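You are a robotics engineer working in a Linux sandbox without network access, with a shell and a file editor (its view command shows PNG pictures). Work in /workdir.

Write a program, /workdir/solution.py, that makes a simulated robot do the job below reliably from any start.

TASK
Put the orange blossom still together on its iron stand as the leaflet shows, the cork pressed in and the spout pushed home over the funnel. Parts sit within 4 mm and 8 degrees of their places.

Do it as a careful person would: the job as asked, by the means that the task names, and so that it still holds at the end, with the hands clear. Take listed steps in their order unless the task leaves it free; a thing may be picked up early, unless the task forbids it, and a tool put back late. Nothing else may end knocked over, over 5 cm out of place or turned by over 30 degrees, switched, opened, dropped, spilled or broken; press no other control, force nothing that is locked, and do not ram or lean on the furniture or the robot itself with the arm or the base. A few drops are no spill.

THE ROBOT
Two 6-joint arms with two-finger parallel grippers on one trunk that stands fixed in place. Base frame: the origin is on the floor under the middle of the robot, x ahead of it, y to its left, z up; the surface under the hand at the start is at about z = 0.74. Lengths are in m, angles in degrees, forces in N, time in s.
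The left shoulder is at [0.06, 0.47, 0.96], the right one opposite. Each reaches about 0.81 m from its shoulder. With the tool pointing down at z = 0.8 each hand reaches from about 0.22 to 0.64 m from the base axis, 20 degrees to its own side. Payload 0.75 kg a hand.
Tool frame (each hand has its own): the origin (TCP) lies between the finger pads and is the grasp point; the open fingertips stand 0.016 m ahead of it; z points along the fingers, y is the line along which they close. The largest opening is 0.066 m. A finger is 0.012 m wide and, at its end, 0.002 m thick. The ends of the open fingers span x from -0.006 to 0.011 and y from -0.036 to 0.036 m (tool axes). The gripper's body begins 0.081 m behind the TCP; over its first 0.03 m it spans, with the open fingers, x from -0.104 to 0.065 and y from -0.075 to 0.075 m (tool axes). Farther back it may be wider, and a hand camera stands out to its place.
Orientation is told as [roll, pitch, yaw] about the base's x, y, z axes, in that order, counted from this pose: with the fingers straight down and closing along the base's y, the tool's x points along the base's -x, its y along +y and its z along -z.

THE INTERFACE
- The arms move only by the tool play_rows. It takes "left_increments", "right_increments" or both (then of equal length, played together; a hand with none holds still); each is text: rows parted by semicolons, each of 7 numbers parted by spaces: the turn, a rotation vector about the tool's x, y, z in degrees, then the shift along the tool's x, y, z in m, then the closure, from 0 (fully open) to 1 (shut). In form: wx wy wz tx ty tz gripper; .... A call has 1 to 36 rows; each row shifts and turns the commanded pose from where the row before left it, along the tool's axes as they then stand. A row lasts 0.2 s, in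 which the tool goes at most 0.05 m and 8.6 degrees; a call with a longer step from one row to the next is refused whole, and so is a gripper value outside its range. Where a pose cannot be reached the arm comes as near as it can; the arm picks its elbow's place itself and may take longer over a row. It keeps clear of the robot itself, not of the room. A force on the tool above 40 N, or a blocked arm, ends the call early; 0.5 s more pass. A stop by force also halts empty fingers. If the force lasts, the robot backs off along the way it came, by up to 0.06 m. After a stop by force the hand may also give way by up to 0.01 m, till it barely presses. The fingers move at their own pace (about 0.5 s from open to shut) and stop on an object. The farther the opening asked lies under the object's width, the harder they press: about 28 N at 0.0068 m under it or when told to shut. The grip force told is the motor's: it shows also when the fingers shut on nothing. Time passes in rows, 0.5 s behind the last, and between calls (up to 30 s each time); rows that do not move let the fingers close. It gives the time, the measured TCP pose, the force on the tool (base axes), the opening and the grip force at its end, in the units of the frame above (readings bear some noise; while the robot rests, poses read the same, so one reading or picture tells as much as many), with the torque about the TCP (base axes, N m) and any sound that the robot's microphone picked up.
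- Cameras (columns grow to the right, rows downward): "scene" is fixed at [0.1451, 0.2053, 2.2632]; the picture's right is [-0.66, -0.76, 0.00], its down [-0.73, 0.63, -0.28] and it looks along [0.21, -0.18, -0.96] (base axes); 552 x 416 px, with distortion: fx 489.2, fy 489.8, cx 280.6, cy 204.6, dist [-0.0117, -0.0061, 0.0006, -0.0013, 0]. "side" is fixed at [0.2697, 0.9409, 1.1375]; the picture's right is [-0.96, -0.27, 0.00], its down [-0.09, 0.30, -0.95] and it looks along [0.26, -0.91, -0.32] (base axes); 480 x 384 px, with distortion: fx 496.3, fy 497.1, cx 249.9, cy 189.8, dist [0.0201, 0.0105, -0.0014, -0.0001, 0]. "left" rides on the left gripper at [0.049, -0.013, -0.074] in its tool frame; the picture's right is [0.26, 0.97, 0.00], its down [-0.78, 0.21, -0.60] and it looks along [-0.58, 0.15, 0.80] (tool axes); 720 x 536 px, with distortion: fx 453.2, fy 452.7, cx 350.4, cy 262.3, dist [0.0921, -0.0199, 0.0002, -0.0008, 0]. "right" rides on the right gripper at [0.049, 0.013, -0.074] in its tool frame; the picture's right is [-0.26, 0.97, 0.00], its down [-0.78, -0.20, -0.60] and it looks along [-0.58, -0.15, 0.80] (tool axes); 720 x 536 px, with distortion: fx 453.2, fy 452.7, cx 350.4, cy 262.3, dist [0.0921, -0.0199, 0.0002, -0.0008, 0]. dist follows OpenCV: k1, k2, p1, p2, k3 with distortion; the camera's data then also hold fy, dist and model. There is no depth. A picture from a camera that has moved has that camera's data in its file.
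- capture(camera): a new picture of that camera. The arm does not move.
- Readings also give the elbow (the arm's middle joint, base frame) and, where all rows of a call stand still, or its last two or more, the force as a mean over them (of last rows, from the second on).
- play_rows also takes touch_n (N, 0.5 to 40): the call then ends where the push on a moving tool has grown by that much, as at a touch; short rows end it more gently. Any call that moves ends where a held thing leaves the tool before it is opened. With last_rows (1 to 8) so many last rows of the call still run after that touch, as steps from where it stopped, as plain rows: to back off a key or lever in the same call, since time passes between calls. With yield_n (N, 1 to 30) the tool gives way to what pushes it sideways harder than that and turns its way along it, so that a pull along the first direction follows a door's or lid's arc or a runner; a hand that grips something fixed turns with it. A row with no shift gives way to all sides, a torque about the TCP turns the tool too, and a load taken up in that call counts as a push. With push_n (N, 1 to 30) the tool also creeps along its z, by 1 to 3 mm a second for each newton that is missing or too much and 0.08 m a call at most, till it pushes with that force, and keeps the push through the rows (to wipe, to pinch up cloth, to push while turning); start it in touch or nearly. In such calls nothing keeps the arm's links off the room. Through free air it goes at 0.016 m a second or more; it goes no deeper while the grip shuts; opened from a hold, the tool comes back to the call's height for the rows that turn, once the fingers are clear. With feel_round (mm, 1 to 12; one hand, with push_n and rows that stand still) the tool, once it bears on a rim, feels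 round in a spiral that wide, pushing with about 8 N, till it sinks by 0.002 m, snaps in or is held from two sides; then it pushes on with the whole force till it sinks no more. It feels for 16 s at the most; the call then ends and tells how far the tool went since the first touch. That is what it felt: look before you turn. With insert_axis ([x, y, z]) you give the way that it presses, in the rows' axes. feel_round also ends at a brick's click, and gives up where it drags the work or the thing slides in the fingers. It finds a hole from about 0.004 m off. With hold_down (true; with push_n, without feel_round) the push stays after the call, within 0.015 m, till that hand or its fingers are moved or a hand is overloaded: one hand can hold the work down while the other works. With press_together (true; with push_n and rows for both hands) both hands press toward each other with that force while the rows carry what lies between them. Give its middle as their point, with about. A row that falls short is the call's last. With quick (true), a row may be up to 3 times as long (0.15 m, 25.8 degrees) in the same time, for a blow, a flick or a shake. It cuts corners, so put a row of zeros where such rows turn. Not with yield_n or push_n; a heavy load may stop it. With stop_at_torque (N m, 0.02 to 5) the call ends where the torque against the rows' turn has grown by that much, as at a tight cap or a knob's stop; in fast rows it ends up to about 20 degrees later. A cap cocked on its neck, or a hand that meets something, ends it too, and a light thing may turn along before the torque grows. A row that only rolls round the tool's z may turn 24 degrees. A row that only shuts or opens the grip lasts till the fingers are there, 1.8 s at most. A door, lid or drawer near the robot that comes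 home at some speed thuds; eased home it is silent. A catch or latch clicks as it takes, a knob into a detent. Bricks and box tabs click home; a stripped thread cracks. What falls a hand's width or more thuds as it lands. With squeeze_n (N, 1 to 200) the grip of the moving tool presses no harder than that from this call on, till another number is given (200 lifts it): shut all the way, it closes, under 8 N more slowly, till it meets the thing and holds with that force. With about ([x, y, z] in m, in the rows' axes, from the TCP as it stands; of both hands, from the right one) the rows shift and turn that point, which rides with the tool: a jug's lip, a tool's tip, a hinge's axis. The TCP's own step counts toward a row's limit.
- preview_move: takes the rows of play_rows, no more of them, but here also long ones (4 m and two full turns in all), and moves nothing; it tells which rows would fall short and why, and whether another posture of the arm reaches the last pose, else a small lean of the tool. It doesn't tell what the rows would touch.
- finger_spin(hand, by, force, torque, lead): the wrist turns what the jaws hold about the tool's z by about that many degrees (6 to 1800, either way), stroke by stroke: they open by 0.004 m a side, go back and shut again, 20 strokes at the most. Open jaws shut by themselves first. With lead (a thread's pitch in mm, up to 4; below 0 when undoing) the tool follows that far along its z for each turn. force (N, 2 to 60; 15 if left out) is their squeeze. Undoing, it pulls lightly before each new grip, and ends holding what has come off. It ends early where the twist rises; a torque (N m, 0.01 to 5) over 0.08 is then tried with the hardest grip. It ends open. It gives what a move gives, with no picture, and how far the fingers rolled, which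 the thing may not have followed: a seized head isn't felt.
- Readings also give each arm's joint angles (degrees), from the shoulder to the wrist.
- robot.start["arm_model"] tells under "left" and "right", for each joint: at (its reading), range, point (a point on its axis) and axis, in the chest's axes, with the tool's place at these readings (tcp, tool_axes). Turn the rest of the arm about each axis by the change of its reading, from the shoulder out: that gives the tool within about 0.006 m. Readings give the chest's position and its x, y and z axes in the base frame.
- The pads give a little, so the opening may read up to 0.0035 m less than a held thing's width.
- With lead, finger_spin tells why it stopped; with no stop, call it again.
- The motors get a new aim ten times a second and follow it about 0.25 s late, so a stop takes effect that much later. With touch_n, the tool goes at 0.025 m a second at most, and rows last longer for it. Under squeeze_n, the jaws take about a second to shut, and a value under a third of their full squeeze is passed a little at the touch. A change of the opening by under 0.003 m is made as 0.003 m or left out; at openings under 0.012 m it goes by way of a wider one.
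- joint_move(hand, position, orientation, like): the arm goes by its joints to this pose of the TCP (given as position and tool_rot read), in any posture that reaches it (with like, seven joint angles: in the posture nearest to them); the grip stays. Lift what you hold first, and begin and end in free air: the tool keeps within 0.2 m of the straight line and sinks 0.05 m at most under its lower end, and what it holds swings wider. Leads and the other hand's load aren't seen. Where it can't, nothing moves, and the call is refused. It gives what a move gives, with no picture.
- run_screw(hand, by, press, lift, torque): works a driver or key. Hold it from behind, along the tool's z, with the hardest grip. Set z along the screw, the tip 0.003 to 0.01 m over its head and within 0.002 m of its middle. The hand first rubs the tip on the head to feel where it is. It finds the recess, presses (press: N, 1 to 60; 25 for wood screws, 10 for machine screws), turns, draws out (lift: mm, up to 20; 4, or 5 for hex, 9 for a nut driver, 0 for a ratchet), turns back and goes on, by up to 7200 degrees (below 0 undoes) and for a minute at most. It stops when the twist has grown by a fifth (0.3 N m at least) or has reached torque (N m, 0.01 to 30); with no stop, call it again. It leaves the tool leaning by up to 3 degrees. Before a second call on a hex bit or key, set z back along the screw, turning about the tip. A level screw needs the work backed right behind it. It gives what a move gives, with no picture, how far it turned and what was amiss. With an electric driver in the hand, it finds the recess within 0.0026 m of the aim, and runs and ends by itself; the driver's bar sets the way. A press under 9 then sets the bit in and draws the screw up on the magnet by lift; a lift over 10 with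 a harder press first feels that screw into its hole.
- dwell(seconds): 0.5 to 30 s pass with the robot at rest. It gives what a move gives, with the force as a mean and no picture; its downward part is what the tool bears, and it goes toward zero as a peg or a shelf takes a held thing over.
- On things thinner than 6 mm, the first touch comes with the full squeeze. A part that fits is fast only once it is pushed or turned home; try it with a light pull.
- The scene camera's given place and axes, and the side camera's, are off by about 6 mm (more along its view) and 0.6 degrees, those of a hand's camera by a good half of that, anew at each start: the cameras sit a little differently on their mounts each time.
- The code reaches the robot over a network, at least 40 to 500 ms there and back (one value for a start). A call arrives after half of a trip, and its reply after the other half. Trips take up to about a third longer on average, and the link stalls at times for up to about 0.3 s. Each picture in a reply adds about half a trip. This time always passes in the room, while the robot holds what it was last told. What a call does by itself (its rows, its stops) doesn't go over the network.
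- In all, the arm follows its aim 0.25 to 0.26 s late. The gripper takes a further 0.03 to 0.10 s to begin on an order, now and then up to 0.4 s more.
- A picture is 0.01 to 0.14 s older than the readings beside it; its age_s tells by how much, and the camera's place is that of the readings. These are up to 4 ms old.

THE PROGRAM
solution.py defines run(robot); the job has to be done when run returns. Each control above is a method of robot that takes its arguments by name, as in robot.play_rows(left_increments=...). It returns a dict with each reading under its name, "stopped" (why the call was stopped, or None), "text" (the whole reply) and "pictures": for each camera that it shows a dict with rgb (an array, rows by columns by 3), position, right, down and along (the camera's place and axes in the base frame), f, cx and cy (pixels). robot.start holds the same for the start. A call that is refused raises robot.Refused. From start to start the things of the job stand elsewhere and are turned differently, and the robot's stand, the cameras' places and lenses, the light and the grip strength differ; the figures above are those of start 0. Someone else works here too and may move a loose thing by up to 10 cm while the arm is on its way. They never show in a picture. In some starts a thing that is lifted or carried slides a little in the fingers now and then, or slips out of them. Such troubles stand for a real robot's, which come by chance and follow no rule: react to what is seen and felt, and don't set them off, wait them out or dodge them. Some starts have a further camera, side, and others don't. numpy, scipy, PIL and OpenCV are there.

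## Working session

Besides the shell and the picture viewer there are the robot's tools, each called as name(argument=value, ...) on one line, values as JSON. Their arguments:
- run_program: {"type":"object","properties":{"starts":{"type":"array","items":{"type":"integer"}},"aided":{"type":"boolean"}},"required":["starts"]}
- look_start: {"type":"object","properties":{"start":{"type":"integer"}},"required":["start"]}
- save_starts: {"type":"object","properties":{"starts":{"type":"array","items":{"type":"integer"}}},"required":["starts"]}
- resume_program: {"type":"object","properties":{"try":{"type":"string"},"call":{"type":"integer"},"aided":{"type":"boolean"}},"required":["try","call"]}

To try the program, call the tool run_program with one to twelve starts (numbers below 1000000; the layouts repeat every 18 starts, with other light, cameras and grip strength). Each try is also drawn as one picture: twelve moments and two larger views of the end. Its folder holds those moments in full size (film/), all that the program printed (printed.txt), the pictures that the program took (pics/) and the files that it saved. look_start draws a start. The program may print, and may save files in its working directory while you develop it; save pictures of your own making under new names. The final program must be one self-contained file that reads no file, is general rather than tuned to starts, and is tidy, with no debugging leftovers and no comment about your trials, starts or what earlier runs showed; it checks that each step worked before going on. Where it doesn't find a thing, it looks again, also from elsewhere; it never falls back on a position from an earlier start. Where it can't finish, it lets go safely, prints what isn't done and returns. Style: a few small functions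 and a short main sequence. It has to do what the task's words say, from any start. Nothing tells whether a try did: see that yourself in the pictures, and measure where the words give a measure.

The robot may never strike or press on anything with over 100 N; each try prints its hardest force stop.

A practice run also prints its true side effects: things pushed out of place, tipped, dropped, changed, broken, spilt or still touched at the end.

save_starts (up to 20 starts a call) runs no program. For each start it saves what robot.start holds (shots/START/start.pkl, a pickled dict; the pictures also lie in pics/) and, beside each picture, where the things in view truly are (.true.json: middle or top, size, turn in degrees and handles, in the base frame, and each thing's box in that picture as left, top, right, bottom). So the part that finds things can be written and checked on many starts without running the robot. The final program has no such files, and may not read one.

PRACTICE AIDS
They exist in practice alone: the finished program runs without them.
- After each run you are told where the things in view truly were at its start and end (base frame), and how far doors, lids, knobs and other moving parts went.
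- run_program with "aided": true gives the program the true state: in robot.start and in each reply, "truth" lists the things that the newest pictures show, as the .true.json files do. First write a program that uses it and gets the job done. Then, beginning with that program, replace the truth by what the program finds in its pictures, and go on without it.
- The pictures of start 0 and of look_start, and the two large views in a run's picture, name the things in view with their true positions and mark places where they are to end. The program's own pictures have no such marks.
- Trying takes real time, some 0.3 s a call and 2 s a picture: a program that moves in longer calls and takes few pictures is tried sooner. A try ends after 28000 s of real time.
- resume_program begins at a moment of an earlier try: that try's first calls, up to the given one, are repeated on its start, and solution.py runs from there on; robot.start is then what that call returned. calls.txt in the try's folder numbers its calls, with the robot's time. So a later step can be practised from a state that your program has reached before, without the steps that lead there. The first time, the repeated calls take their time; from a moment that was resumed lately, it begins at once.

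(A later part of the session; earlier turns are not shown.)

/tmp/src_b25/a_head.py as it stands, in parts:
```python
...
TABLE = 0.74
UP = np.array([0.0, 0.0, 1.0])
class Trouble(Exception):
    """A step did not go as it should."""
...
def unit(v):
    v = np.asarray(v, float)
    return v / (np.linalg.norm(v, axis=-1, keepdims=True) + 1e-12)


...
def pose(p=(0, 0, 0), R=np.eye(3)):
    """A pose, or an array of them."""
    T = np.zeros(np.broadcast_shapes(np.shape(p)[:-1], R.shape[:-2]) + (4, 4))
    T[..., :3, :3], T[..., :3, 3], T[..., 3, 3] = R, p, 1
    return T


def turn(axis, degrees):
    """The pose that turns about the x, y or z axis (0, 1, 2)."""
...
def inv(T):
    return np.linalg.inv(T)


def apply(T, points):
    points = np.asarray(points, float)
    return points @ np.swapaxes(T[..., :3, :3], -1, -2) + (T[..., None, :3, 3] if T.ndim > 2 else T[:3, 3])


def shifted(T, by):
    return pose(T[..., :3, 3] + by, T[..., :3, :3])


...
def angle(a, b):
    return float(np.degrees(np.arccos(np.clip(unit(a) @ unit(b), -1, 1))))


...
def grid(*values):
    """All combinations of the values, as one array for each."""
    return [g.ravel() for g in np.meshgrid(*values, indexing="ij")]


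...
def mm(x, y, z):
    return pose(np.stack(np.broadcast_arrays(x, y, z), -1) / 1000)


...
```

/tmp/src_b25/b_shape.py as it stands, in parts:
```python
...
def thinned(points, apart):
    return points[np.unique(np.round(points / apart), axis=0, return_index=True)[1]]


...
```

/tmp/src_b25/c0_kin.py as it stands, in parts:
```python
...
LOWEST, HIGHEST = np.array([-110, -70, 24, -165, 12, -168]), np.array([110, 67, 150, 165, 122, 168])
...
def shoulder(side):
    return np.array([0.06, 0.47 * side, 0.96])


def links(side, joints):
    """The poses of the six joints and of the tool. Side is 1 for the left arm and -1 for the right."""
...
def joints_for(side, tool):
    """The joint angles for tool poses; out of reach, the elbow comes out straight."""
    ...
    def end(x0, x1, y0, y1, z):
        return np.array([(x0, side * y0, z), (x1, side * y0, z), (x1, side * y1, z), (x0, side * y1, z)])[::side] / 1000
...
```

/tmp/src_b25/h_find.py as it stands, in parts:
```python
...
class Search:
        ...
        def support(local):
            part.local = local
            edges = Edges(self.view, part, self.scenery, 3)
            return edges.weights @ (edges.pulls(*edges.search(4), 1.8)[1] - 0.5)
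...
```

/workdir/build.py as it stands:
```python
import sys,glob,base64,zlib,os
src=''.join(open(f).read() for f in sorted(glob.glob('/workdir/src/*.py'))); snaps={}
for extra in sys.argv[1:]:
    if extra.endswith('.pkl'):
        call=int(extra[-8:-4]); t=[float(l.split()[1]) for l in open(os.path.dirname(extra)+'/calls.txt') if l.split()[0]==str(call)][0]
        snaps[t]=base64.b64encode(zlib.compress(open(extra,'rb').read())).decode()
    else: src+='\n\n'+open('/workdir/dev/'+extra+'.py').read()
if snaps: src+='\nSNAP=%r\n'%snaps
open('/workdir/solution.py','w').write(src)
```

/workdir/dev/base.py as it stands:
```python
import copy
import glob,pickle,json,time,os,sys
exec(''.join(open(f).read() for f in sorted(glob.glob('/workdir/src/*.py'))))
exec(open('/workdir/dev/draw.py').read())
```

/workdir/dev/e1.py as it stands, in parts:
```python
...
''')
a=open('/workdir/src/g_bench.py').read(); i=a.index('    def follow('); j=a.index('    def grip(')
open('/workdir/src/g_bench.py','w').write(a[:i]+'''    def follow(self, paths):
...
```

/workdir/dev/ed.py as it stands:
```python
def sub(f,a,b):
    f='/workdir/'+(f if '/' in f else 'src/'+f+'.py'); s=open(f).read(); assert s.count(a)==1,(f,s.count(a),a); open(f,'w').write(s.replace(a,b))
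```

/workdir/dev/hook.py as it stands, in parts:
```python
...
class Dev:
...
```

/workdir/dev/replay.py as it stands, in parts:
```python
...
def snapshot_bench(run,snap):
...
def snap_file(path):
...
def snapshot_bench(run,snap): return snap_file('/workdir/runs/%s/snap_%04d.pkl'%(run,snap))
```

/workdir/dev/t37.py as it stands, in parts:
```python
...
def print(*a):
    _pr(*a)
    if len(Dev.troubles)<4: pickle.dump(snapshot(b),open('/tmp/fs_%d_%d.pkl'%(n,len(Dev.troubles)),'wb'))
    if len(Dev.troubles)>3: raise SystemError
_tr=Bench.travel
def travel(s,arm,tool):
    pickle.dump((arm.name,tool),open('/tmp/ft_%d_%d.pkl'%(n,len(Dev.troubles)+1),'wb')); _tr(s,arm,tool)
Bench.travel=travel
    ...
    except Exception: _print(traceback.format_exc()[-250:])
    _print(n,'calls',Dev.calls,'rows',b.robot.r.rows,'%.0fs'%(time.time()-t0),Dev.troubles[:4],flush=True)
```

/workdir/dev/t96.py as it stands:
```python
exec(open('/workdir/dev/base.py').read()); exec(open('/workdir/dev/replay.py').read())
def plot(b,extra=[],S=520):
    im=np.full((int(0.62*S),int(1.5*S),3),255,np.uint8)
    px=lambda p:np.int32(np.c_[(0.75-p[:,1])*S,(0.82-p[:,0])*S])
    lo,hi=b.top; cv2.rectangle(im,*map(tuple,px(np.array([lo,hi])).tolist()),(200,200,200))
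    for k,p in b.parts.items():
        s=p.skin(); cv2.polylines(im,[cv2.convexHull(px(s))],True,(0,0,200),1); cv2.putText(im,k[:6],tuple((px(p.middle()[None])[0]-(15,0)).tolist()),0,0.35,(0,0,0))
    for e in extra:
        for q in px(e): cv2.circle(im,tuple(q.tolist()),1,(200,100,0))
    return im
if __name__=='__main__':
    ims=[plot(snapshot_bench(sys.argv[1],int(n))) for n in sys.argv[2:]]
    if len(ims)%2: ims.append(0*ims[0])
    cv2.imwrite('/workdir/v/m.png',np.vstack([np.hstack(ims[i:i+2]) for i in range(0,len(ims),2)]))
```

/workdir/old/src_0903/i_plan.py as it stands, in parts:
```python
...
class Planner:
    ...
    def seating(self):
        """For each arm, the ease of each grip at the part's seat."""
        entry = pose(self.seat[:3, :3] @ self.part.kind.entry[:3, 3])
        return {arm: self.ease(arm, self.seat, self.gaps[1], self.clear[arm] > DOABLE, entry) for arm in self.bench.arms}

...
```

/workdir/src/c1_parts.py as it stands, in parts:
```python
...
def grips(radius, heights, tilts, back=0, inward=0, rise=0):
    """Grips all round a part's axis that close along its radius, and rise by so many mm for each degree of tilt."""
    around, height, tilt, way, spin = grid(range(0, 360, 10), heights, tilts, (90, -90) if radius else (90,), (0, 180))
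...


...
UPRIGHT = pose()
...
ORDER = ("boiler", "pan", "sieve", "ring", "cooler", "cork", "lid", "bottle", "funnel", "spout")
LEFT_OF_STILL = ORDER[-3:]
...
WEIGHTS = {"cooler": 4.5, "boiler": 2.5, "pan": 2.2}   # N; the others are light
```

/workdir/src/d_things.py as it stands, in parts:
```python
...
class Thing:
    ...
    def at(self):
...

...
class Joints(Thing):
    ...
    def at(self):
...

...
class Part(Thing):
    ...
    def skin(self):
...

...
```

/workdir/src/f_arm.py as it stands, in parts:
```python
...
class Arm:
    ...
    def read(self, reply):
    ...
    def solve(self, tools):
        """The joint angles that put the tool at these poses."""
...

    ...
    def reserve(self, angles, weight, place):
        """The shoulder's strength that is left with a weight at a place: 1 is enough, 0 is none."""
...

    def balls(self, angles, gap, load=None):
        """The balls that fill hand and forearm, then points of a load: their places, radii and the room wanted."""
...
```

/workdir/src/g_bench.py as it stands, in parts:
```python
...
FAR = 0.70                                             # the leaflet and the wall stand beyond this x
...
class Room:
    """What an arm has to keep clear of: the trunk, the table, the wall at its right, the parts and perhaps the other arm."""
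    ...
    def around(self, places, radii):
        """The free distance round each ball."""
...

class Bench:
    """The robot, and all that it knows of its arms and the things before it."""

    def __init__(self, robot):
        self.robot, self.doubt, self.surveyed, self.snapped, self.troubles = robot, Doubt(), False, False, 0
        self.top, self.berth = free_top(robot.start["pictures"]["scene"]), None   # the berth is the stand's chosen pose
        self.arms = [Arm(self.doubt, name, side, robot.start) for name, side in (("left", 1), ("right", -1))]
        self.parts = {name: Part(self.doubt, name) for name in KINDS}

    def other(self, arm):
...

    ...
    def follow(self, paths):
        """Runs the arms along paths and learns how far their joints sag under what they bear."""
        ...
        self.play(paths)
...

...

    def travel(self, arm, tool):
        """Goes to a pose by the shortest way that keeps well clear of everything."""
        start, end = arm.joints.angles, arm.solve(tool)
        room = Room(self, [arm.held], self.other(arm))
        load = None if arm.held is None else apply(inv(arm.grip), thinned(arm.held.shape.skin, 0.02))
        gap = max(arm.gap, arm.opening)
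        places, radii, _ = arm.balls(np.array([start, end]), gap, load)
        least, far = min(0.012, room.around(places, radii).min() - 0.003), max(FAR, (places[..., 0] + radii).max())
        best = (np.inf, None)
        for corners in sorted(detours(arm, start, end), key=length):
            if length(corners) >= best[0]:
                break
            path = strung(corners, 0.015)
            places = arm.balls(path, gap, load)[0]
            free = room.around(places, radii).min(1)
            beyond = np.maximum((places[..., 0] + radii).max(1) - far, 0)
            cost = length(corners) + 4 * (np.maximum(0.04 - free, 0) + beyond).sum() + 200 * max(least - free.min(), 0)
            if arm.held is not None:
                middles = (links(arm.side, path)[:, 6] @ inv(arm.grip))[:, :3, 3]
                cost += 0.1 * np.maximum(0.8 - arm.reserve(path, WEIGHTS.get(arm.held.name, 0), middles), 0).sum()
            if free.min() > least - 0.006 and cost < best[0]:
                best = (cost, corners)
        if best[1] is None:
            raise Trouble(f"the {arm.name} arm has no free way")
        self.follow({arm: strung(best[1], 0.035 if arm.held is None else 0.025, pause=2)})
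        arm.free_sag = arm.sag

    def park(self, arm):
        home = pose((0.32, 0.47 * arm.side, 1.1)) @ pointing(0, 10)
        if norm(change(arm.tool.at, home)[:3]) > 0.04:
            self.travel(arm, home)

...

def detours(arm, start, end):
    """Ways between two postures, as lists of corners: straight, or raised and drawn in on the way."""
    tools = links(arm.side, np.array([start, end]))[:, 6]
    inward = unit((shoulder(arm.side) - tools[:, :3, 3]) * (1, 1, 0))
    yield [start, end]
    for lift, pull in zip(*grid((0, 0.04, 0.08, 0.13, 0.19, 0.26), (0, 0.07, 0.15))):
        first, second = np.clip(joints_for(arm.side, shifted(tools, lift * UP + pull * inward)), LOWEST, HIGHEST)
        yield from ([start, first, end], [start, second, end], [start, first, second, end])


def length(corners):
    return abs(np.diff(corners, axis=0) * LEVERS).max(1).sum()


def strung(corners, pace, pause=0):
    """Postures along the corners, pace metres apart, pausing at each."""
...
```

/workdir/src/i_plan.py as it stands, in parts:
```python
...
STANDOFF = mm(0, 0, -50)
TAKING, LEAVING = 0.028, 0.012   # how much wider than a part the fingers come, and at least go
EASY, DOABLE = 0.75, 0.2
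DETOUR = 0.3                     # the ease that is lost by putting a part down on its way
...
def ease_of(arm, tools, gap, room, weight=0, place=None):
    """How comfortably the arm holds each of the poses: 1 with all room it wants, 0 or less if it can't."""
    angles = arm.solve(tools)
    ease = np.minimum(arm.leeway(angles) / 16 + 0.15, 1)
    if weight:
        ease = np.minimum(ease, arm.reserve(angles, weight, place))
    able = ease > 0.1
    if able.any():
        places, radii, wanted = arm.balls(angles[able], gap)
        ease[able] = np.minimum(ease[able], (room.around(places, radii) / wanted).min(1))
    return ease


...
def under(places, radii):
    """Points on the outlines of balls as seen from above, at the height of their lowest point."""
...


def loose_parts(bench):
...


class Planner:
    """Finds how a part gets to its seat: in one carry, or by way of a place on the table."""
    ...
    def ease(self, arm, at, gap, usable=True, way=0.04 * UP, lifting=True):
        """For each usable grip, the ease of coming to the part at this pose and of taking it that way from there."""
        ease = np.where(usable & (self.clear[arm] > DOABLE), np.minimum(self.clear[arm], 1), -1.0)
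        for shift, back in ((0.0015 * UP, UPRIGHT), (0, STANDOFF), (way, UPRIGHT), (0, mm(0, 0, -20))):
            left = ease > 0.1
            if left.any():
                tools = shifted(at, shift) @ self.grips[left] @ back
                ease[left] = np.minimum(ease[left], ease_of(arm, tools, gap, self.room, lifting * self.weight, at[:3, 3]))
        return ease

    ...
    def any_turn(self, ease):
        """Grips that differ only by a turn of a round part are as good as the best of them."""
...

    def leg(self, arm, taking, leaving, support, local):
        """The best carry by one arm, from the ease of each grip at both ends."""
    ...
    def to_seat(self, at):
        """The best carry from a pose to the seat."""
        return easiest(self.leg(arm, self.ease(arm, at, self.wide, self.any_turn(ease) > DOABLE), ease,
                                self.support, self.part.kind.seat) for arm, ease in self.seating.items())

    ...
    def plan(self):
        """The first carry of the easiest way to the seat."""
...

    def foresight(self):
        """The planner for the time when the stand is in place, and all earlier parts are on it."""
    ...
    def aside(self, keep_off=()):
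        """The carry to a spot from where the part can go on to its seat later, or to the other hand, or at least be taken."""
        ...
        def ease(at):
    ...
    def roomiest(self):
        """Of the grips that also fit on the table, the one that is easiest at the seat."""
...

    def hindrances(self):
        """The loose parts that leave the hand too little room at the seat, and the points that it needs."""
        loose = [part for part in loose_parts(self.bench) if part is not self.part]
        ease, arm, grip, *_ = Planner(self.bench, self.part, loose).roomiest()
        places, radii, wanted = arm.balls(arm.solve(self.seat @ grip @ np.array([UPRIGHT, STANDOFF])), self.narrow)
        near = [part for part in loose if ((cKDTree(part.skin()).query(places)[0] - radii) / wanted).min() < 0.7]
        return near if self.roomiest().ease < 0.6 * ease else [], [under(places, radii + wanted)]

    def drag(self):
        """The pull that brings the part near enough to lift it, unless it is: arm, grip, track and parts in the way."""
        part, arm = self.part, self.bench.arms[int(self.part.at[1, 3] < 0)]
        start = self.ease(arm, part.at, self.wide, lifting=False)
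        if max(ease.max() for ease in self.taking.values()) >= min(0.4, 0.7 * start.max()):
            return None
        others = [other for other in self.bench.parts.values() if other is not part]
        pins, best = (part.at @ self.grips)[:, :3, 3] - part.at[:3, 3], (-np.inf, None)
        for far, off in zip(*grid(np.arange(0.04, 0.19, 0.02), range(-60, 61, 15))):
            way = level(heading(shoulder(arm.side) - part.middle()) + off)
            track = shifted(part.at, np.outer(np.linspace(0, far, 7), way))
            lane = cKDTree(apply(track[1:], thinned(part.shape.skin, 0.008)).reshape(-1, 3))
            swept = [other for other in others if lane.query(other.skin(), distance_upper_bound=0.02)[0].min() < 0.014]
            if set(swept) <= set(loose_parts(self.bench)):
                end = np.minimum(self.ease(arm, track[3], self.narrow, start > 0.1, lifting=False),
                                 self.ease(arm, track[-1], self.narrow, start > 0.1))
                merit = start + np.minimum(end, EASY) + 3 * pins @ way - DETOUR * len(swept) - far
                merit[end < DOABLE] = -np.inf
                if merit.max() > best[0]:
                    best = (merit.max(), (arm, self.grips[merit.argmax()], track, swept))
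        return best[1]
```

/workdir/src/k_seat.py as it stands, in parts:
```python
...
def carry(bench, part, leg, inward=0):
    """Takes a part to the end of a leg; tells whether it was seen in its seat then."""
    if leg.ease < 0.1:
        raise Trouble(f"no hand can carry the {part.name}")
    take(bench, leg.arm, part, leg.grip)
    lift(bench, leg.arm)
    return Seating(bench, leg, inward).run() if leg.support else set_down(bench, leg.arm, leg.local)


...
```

View /workdir/v/m.png

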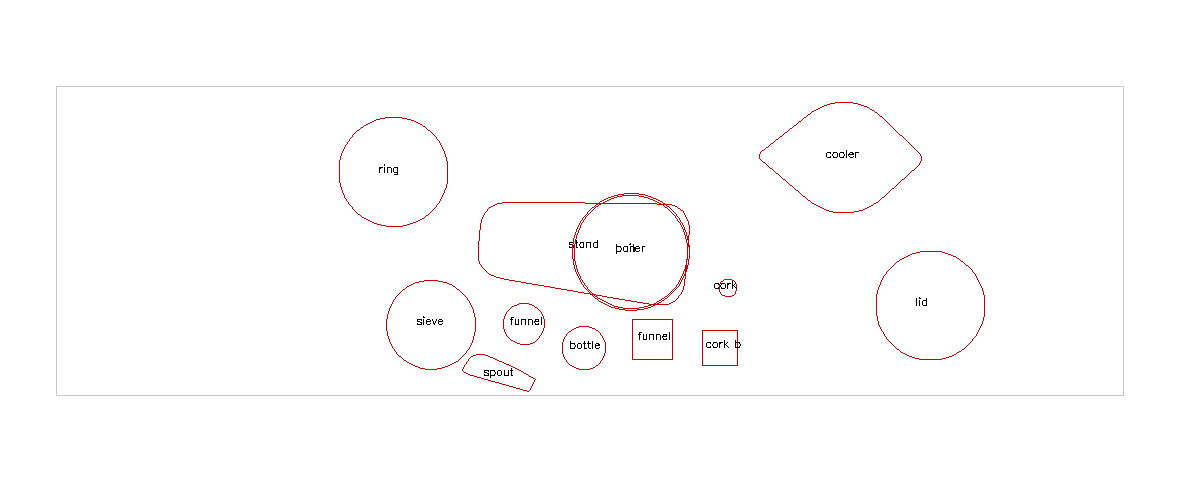

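```bash
cd /workdir && python3 - <<'EOF'
import sys; sys.path.insert(0,'/workdir/dev')
from ed import sub
sub('c1_parts','grips(0, [26], (0, 10, 20, 25, 30, 35))','grips(0, [26], (0, 10, 20, 25, 30, 35, 40, 45))')
EOF
cat > dev/t98.py <<'EOF'
exec(open('/workdir/dev/t96.py').read().split("if __name__")[0])
np.set_printoptions(precision=2,suppress=True,linewidth=200)
b=snap_file('/tmp/fs_6_1.pkl'); p=b.parts['sieve']
P=Planner(b,p); tilt=np.round([angle(g[:3,2],-UP) for g in P.grips])
for a in b.arms: print(a.name,{t:round(float(P.seating[a][tilt==t].max()),2) for t in np.unique(tilt)})
# reach map of each part's seat over boiler places
S=b.parts['stand']
for name in ORDER:
  for arm in b.arms:
    if arm.side<0 and name in LEFT_OF_STILL: continue
    out=[]
    for x,y in ((.46,-.03),(.482,-.03),(.505,-.04),(.52,-.04),(.52,-.01),(.505,-.07),(.505,.02)):
        b.berth=pose((x,y,TABLE))@turn(2,85)@mm(60,0,0); L=Planner(b,b.parts[name]).foresight(); out.append(L.seating[arm].max())
    print('%-7s'%name,arm.name[0],np.array(out))
EOF
cd dev; time python3 t98.py
```

```text
left {np.float64(0.0): -0.64, np.float64(10.0): -0.64, np.float64(20.0): -0.64, np.float64(25.0): 0.06, np.float64(30.0): 0.18, np.float64(35.0): 0.16, np.float64(40.0): -0.07, np.float64(45.0): 0.07}
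right {np.float64(0.0): -0.64, np.float64(10.0): 0.08, np.float64(20.0): 1.0, np.float64(25.0): 0.82, np.float64(30.0): 0.5, np.float64(35.0): 0.16, np.float64(40.0): -0.07, np.float64(45.0): -0.07}
boiler  l [0.1  0.09 0.09 0.1  0.1  0.06 0.09]
boiler  r [0.1  0.09 0.09 0.09 0.1  0.06 0.1 ]
pan     l [1.   1.   1.   0.89 1.   0.56 1.  ]
pan     r [1. 1. 1. 1. 1. 1. 1.]
sieve   l [0.82 0.5  0.18 0.16 0.5  0.09 0.82]
sieve   r [1.   1.   1.   0.82 0.59 1.   0.5 ]
ring    l [1. 1. 1. 1. 1. 1. 1.]
ring    r [1. 1. 1. 1. 1. 1. 1.]
cooler  l [ 0.46  0.18 -0.48 -0.78 -0.13 -1.    0.5 ]
cooler  r [ 0.96  0.78  0.74  0.59  0.29  0.96 -0.04]
cork    l [0.29 0.1  0.1  0.1  0.1  0.08 0.35]
cork    r [1. 1. 1. 1. 1. 1. 1.]
lid     l [1. 1. 1. 1. 1. 1. 1.]
lid     r [1. 1. 1. 1. 1. 1. 1.]
bottle  l [1. 1. 1. 1. 1. 1. 1.]
funnel  l [1. 1. 1. 1. 1. 1. 1.]
spout   l [1. 1. 1. 1. 1. 1. 1.]
real	2m59.894s
user	2m59.016s
sys	0m0.163s
```

```bash
cd /workdir && cat > /tmp/e3.py <<'EOF'
import sys; sys.path.insert(0,'/workdir/dev')
from ed import sub
sub('c1_parts','grips(0, [26], (0, 10, 20, 25, 30, 35, 40, 45))','grips(0, [26], (0, 10, 20, 25, 30, 35))')
sub('i_plan','EASY, DOABLE = 0.75, 0.2','EASY, DOABLE, BARELY = 0.75, 0.2, 0.1')
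sub('i_plan','able = ease > 0.1','able = ease > BARELY')
sub('i_plan','left = ease > 0.1','left = ease > BARELY')
sub('i_plan','self.ease(arm, at, self.wide, self.any_turn(ease) > DOABLE), ease,','self.ease(arm, at, self.wide, self.any_turn(ease) > BARELY), ease,')
sub('i_plan','self.narrow, start > 0.1, lifting=False)','self.narrow, start > BARELY, lifting=False)')
sub('i_plan','self.narrow, start > 0.1))','self.narrow, start > BARELY))')
sub('k_seat','leg.ease < 0.1','leg.ease < BARELY')
sub('i_plan','''    def hindrances(self):
        """The loose parts that leave the hand too little room at the seat, and the points that it needs."""
        loose = [part for part in loose_parts(self.bench) if part is not self.part]
        ease, arm, grip, *_ = Planner(self.bench, self.part, loose).roomiest()
        places, radii, wanted = arm.balls(arm.solve(self.seat @ grip @ np.array([UPRIGHT, STANDOFF])), self.narrow)
        near = [part for part in loose if ((cKDTree(part.skin()).query(places)[0] - radii) / wanted).min() < 0.7]
        return near if self.roomiest().ease < 0.6 * ease else [], [under(places, radii + wanted)]
''','''    def crowding(self, leg, poses, gap):
        """The loose parts that leave too little room for the part and the hand at these poses, and the points needed."""
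        tools = np.array([at @ leg.grip @ back for at in poses for back in (UPRIGHT, STANDOFF)])
        places, radii, wanted = leg.arm.balls(leg.arm.solve(tools), gap, load_of(self.part, leg.grip))
        near = [part for part in loose_parts(self.bench) if part is not self.part
                and ((cKDTree(part.skin()).query(places)[0] - radii) / wanted).min() < 0.7]
        return near, [under(places, radii + wanted)]

    def hindrances(self):
        """What crowds the part's seat, or else what keeps both hands from carrying it."""
        alone = Planner(self.bench, self.part, loose_parts(self.bench))
        if self.roomiest().ease < 0.6 * alone.roomiest().ease:
            return self.crowding(alone.roomiest(), [self.seat], self.narrow)
        if self.bench.troubles and not self.drag() and self.plan().ease < BARELY < (leg := alone.plan()).ease:
            return self.crowding(leg, [self.part.at, self.seat if leg.support else leg.local], self.wide)
        return [], []
''')
sub('g_bench','''        load = None if arm.held is None else apply(inv(arm.grip), thinned(arm.held.shape.skin, 0.02))
''','''        load = arm.held and load_of(arm.held, arm.grip)
''')
sub('g_bench','''def detours(arm, start, end):''','''def load_of(part, grip):
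    """Points on a part, in the frame of the tool that holds it."""
    return apply(inv(grip), thinned(part.shape.skin, 0.02))


def detours(arm, start, end):''')
EOF
python3 /tmp/e3.py && python3 build.py; cat > dev/t99.py <<'EOF'
exec(open('/workdir/dev/t96.py').read().split("if __name__")[0])
b=snap_file('/tmp/fs_6_1.pkl'); p=b.parts['sieve']; b.troubles=1
t=time.time(); l=Planner(b,p).plan(); print(l.ease,l.arm.name,l.support,time.time()-t)
BARELY=0.19
t=time.time(); near,off=Planner(b,p).hindrances(); print([q.name for q in near],time.time()-t)
for q in near:
    l=Planner(b,q).aside(off); print(q.name,l.ease,l.local is not None and l.local[:2,3])
    if l.ease>0.1: q.local=l.local
l=Planner(b,p).plan(); print(l.ease,l.arm.name,l.support,l.local[:2,3])
cv2.imwrite('/workdir/v/m.png',plot(b,[o[o[:,2]<0.8][::7] for o in off],S=800))
EOF
cd dev; python3 t99.py
```

```text
0.18048319961560497 left <__main__.Part object at 0x7fbda04cf250> 20.183266162872314
['bottle', 'funnel', 'spout'] 26.44032120704651
bottle 1.0 [0.475 0.35 ]
funnel 1.0 [0.37  0.005]
spout 0.8915865824459073 [0.33783013 0.29526091]
0.4921702189450689 left None [0.4  0.11]
```

```bash
cd /workdir && grep -n "LEG cork\|=====" runs/025_start59/log.txt | sed -n '/LEG cork/,+6p' | head -20; cat > dev/t100.py <<'EOF'
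exec(open('/workdir/dev/t96.py').read().split("if __name__")[0])
np.set_printoptions(precision=1,suppress=True,linewidth=200)
b=snapshot_bench('025_start59',384 if 0 else int(sys.argv[1])); p=b.parts['cork']
P=Planner(b,p); leg=P.plan(); print(leg.ease,leg.arm.name)
arm=leg.arm; start=arm.solve(shifted(p.at,0.03*UP)@leg.grip); end=arm.solve(leg.support.at@mm(0,0,50)@leg.local@leg.grip); print(start,end)
room=Room(b,[p],b.other(arm)); load=load_of(p,leg.grip)
for c in sorted(detours(arm,start,end),key=length)[:60:2]:
    path=strung(c,0.015); pl,r,_=arm.balls(path,0.02,load); f=room.around(pl,r); i,j=np.unravel_index(f.argmin(),f.shape)
    print('%.2f'%length(c),len(c),'%.0f'%(f.min()*1000),i,len(path),j,pl[i,j]*1000)
EOF
cd dev; ls ../runs/025_start59/snap_03[89]*
```

```text
480:384  919 LEG cork right ease 0.49 to cooler tilt 51 az -90 -> tilt 128 az 80
481:384  919 ===== take
491:394  945 ===== seat.run
493:394  945 ===== free_hands
494:395  949 ===== set_down
501:402  967 ===== let_go
505:405  972 ===== inspect
508:407  979 LEG cork right ease 0.58 to cooler tilt 51 az 90 -> tilt 128 az 90
509:407  979 ===== take
512:410  993 ===== free_hands
516:414  999 ===== free_hands
520:418 1005 ===== free_hands
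521:418 1005 ===== inspect
524:420 1009 LEG cork right ease 0.56 to cooler tilt 51 az -110 -> tilt 128 az 70
614:495 1179 LEG cork right ease 0.25 to cooler tilt 51 az 80 -> tilt 131 az 93
615:495 1179 ===== take
618:498 1222 ===== free_hands
622:502 1228 ===== free_hands
626:506 1234 ===== free_hands
627:506 1234 ===== inspect
../runs/025_start59/snap_0381.pkl
../runs/025_start59/snap_0384.pkl
../runs/025_start59/snap_0394.pkl
../runs/025_start59/snap_0395.pkl
```

```bash
cd /workdir/dev; python3 t100.py 384
```

```text
0.49076361450010675 right
[ 53.9  34.3 112.9 -27.3  79.  160.8] [ 29.1  39.3 107.9 140.8 104.4  26. ]
0.88 2 -46 22 59 45 [ 144.4 -192.1  824.1]
0.88 3 -46 22 60 45 [ 144.4 -192.1  824.1]
0.94 3 -45 26 64 54 [ 145.2 -200.1  845. ]
0.98 3 -62 19 67 45 [ 127.9 -245.6  827.5]
1.00 3 -35 30 68 9 [ 154.8 -196.7  854.3]
1.01 3 -71 27 68 9 [ 118.6 -256.   818.4]
1.01 4 -41 25 69 45 [ 149.  -203.6  846.7]
1.07 3 -18 29 72 18 [ 172.2 -237.1  871.9]
1.08 3 -24 22 73 36 [ 165.9 -182.1  837.1]
1.08 3 -110 29 73 9 [  79.8 -327.1  780.1]
1.09 4 -87 25 74 18 [ 101.4 -287.3  802.8]
1.13 4 -68 23 77 9 [ 122.  -311.2  821.6]
1.14 3 -3 71 76 34 [ 439.8 -121.1  970.1]
1.15 3 -45 28 77 18 [ 110.2 -369.   845.3]
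1.16 3 -13 30 78 18 [ 154.2 -309.8  877.2]
1.18 3 -14 72 80 79 [ 450.9 -133.8  976.5]
1.23 3 -1 78 83 34 [ 434.8 -120.6  971.8]
1.25 3 -27 22 84 36 [ 162.9 -191.7  860.2]
1.27 4 -9 78 86 79 [ 441.3 -140.7  965. ]
1.29 4 -71 22 88 18 [ 116.8 -407.6  819.3]
1.31 3 -2 20 88 36 [ 187.5 -188.   852. ]
1.34 3 -3 7 90 72 [ 206.6 -247.8  909.8]
1.40 4 -11 87 95 79 [ 445.3 -137.9  967.2]
1.42 4 -38 24 96 18 [ 136.9 -406.9  852. ]
1.45 4 -5 28 98 18 [ 166.3 -329.6  885.2]
1.60 4 5 100 108 79 [ 431.6 -152.1  954.1]
1.73 4 -2 108 116 79 [ 438.  -147.   961.6]
1.97 4 4 6 133 72 [ 217.1 -240.6  910.6]
```

```bash
cd /workdir && cat > /tmp/e4.py <<'EOF'
import sys; sys.path.insert(0,'/workdir/dev')
from ed import sub
sub('g_bench','''    """Ways between two postures, as lists of corners: straight, or raised and drawn in on the way."""''',
'''    """Ways between two postures, as lists of corners: straight, or raised, drawn in and with a slighter bend of the wrist."""''')
sub('g_bench','''        yield from ([start, first, end], [start, second, end], [start, first, second, end])
''','''        middle = (first + second) / 2 * (1, 1, 1, 1, 0.5, 1)
        yield from ([start, *corners, end] for corners in ([first], [second], [first, second], [first, middle, second]))
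''')
EOF
python3 /tmp/e4.py; cd dev; sed -i 's/\[:60:2\]/[::1]/; s/^    print(.%.2f/    if f.min()>0.004: print('"'"'%.2f/' t100.py; python3 t100.py 384
```

```text
0.49076361450010675 right
[ 53.9  34.3 112.9 -27.3  79.  160.8] [ 29.1  39.3 107.9 140.8 104.4  26. ]
1.60 4 5 100 108 79 [ 431.6 -152.1  954.1]
1.60 5 5 100 108 79 [ 431.6 -152.1  954.1]
1.97 4 4 6 133 72 [ 217.1 -240.6  910.6]
1.97 5 4 6 133 72 [ 217.1 -240.6  910.6]
```

```bash
cd /workdir && cat > /tmp/e5.py <<'EOF'
import sys; sys.path.insert(0,'/workdir/dev')
from ed import sub
s=open('/workdir/src/g_bench.py').read()
a=s.index('def detours'); b=s.index('def length')
s=s[:a]+'''def detours(arm, start, end):
    """Ways between two postures, as lists of corners: straight, or raised and drawn in at either end."""
    lift, pull = (values[:, None] for values in grid((0, 0.04, 0.08, 0.13, 0.19, 0.26), (0, 0.07, 0.15)))
    firsts, seconds = (joints_for(arm.side, shifted(tool, lift * UP + pull * unit((shoulder(arm.side) - tool[:3, 3]) * (1, 1, 0))))
                       for tool in links(arm.side, np.array([start, end]))[:, 6])
    return [[start, *np.clip(corners, LOWEST, HIGHEST), end] for corners in itertools.product(firsts, seconds)]


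'''+s[b:]
open('/workdir/src/g_bench.py','w').write(s)
EOF
cp src/g_bench.py /tmp/g_bench_old.py; python3 /tmp/e5.py; cd dev;  python3 t100.py 384 | head -20
```

```text
0.49076361450010675 right
[ 53.9  34.3 112.9 -27.3  79.  160.8] [ 29.1  39.3 107.9 140.8 104.4  26. ]
1.24 4 15 83 84 79 [ 437.1 -143.3  895.6]
1.26 4 15 84 85 79 [ 437.1 -143.3  895.6]
1.30 4 15 87 88 79 [ 437.1 -143.3  895.6]
1.32 4 15 88 89 79 [ 437.1 -143.3  895.6]
1.34 4 15 90 91 79 [ 437.1 -143.3  895.6]
1.35 4 12 54 91 79 [ 212.6 -263.   929.6]
1.36 4 7 7 92 72 [ 220.3 -244.5  918.6]
1.38 4 4 56 93 79 [ 222.  -262.7  920.8]
1.40 4 15 94 95 79 [ 437.1 -143.3  895.6]
1.40 4 15 7 96 72 [ 228.3 -237.6  927.6]
1.41 4 15 94 95 79 [ 437.1 -143.3  895.6]
1.41 4 15 94 95 79 [ 437.1 -143.3  895.6]
1.43 4 13 90 96 79 [ 429.  -153.3  932.3]
1.43 4 15 7 97 72 [ 228.3 -237.6  927.6]
1.44 4 7 7 98 72 [ 220.3 -244.5  918.6]
1.45 4 7 7 98 72 [ 220.3 -244.5  918.6]
1.47 4 15 98 99 79 [ 437.1 -143.3  895.6]
1.49 4 5 70 100 79 [ 222.1 -238.2  922.8]
```

```bash
cd /workdir && cat > /tmp/e6.py <<'EOF'
s=open('/workdir/src/g_bench.py').read()
a=s.index('def detours'); b=s.index('def length')
s=s[:a]+'''def raised(arm, angles):
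    """Postures in which the hand is higher and nearer to the shoulder than in this one."""
    tool = links(arm.side, angles)[6]
    inward = unit((shoulder(arm.side) - tool[:3, 3]) * (1, 1, 0))
    shifts = np.c_[*grid((0, 0.04, 0.08, 0.13, 0.19, 0.26), (0, 0.07, 0.15))][1:] @ (UP, inward)
    return np.clip(joints_for(arm.side, shifted(tool, shifts)), LOWEST, HIGHEST)


def detours(arm, start, end):
    """Ways between two postures, as lists of corners: straight, or raised at either end or both."""
    firsts, seconds = ([[], *([corner] for corner in raised(arm, angles))] for angles in (start, end))
    return [[start, *first, *second, end] for first in firsts for second in seconds]


'''+s[b:]
open('/workdir/src/g_bench.py','w').write(s)
EOF
python3 /tmp/e6.py; python3 build.py; cd dev; cat >> t37.py <<'EOF'
EOF
python3 - <<'EOF'
s=open('/workdir/dev/t37.py').read()
s=s.replace("'wb')); _tr(s,arm,tool)","'wb')); t=time.time(); _tr(s,arm,tool); Dev.tt=getattr(Dev,'tt',0)+time.time()-t")
s=s.replace("Dev.troubles[:4],flush","'travel %.0fs'%Dev.tt,Dev.troubles[:4],flush")
open('/workdir/dev/t37.py','w').write(s)
EOF
export OMP_NUM_THREADS=1 OPENBLAS_NUM_THREADS=1; (timeout 570 python3 t37.py 6 > /tmp/o6.txt 2>&1 &  timeout 570 python3 t37.py 5 2 > /tmp/o5.txt 2>&1; wait); cat /tmp/o6.txt /tmp/o5.txt; grep "LEG\|Trying" /tmp/fk6/log.txt | cut -c1-150
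```

```text
6 calls 387 rows 3860 311s travel 75s []
5 calls 344 rows 3463 163s travel 64s []
2 calls 342 rows 3647 266s travel 208s []
  4    0 LEG spout left ease 0.85 to [ 337.8   85.3] tilt 0 az 82 -> tilt 0 az -120
 18    0 LEG pull stand right [589. -25.] 40 [ 569.6   34.5] 24
 40    0 LEG pull stand right [ 569.6   34.5] 24 [560.1  -7.6] 60
 61    0 LEG pull stand left [560.1  -7.6] 60 [ 512.8   13.4] 89
 82    0 LEG pull stand right [ 512.8   13.4] 89 [ 510.5   21. ] 85
106    0 LEG cork right ease 0.78 to [ 460. -160.] tilt 30 az 130 -> tilt 30 az -10
121    0 LEG bottle right ease 1.00 to [ 385.   20.] tilt 10 az -110 -> tilt 10 az 90
136    0 LEG funnel right ease 0.46 to [ 415.   95.] tilt 30 az -95 -> tilt 30 az 50
153    0 LEG boiler left ease 0.72 to stand tilt 50 az -115 -> tilt 50 az -75
175    0 LEG pan left ease 1.00 to boiler tilt 33 az 30 -> tilt 33 az -29
196    0 LEG sieve left ease 0.18 to pan tilt 30 az 178 -> tilt 30 az -35
223    0 LEG ring left ease 1.00 to pan tilt 30 az -42 -> tilt 30 az -5
244    0 LEG cooler right ease 0.73 to pan tilt 40 az 79 -> tilt 40 az 75
263    0 LEG cork right ease 0.68 to cooler tilt 52 az 120 -> tilt 128 az 75
299    0 LEG lid right ease 1.00 to cooler tilt 40 az 54 -> tilt 40 az 5
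320    0 LEG bottle left ease 1.00 to stand tilt 10 az -20 -> tilt 10 az -65
340    0 LEG funnel left ease 1.00 to bottle tilt 10 az -20 -> tilt 10 az -95
362    0 LEG spout left ease 0.89 to cooler tilt 10 az -120 -> tilt 90 az -15
```

```bash
cd /workdir && cat > /tmp/e7.py <<'EOF'
s=open('/workdir/src/g_bench.py').read()
a=s.index('    def travel'); b=s.index('    def park')
s=s[:a]+'''    def travel(self, arm, tool):
        """Goes to a pose by the shortest way that keeps well clear of everything."""
        corners = Route(Room(self, [arm.held], self.other(arm)), arm, arm.solve(tool)).corners()
        self.follow({arm: strung(corners, 0.025 if arm.held else 0.035, pause=2)})
        arm.free_sag = arm.sag

'''+s[b:]
a=s.index('def load_of');
tail=s[s.index('def length'):]
s=s[:a].rstrip()+'\n'
route='''def load_of(part, grip):
    """Points on a part, in the frame of the tool that holds it."""
    return apply(inv(grip), thinned(part.shape.skin, 0.02))


'''+tail+'''

class Route:
    """An arm's way to another posture: straight in its joints, or raised and drawn in at either end or both."""

    def __init__(self, room, arm, end):
        self.room, self.arm, self.start, self.end = room, arm, arm.joints.angles, end
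        self.gap, self.load = max(arm.gap, arm.opening), arm.held and load_of(arm.held, arm.grip)
        places, radii, _ = arm.balls(np.array([self.start, end]), self.gap, self.load)
        self.least = min(0.012, room.around(places, radii).min() - 0.003)
        self.far = max(FAR, (places[..., 0] + radii).max())

    def raised(self, angles):
        """This posture, and others in which the hand is higher and nearer to the shoulder."""
        side, tool = self.arm.side, links(self.arm.side, angles)[6]
        inward = unit((shoulder(side) - tool[:3, 3]) * (1, 1, 0))
        shifts = np.c_[*grid((0, 0.04, 0.08, 0.13, 0.19, 0.26), (0, 0.07, 0.15))][1:] @ (UP, inward)
        return [angles, *np.clip(joints_for(side, shifted(tool, shifts)), LOWEST, HIGHEST)]

    def cost(self, *ends):
        """The length of a straight piece, and more where it is tight or strains the shoulder."""
        arm, path = self.arm, strung(ends, 0.015)
        places, radii, _ = arm.balls(path, self.gap, self.load)
        free = self.room.around(places, radii).min(1)
        if free.min() < self.least - 0.006:
            return np.inf
        beyond = np.maximum((places[..., 0] + radii).max(1) - self.far, 0)
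        cost = length(ends) + 4 * (np.maximum(0.04 - free, 0) + beyond).sum() + 200 * max(self.least - free.min(), 0)
        if arm.held:
            middles = (links(arm.side, path)[:, 6] @ inv(arm.grip))[:, :3, 3]
            cost += 0.1 * np.maximum(0.8 - arm.reserve(path, WEIGHTS.get(arm.held.name, 0), middles), 0).sum()
        return cost

    def corners(self):
        """The postures at which the cheapest way bends, with its start and end."""
        firsts = [(first is not self.start and self.cost(self.start, first), first) for first in self.raised(self.start)]
        lasts = [(last is not self.end and self.cost(last, self.end), last) for last in self.raised(self.end)]
        ways = [(up + down, first, last) for up, first in firsts for down, last in lasts]
        cheapest, corners = np.inf, None
        for ends, first, last in sorted(ways, key=lambda way: way[0] + length(way[1:])):
            if ends + length([first, last]) >= cheapest:
                break
            if (cost := ends + self.cost(first, last)) < cheapest:
                cheapest, corners = cost, np.array([self.start, first, last, self.end])
        if corners is None:
            raise Trouble(f"the {self.arm.name} arm has no free way")
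        return corners[np.r_[True, corners[1] is None or (corners[1] != corners[0]).any(), True, (corners[3] != corners[2]).any()]]


'''
route=route.replace("return corners[np.r_[True, corners[1] is None or (corners[1] != corners[0]).any(), True, (corners[3] != corners[2]).any()]]",
 "return corners[[True, (corners[1] != corners[0]).any(), True, (corners[3] != corners[2]).any()]]")
s=s.replace('class Bench:',route+'class Bench:')
open('/workdir/src/g_bench.py','w').write(s)
EOF
python3 /tmp/e7.py; python3 build.py; cd dev; export OMP_NUM_THREADS=1 OPENBLAS_NUM_THREADS=1; (timeout 570 python3 t37.py 6 > /tmp/o6.txt 2>&1 &  timeout 570 python3 t37.py 5 2 > /tmp/o5.txt 2>&1; wait); cat /tmp/o6.txt /tmp/o5.txt
```

```text
6 calls 387 rows 3860 290s travel 41s []
5 calls 344 rows 3463 137s travel 34s []
2 calls 342 rows 3647 180s travel 80s []
```

```bash
cd /workdir && cp -r src /tmp/src_b28 && python3 build.py draw hook && python3 -c "import ast;ast.parse(open('solution.py').read())" && grep -n "_wrap(Bench,'follow'" solution.py
```

```text
2383:_wrap(Bench,'follow',_followed)
```

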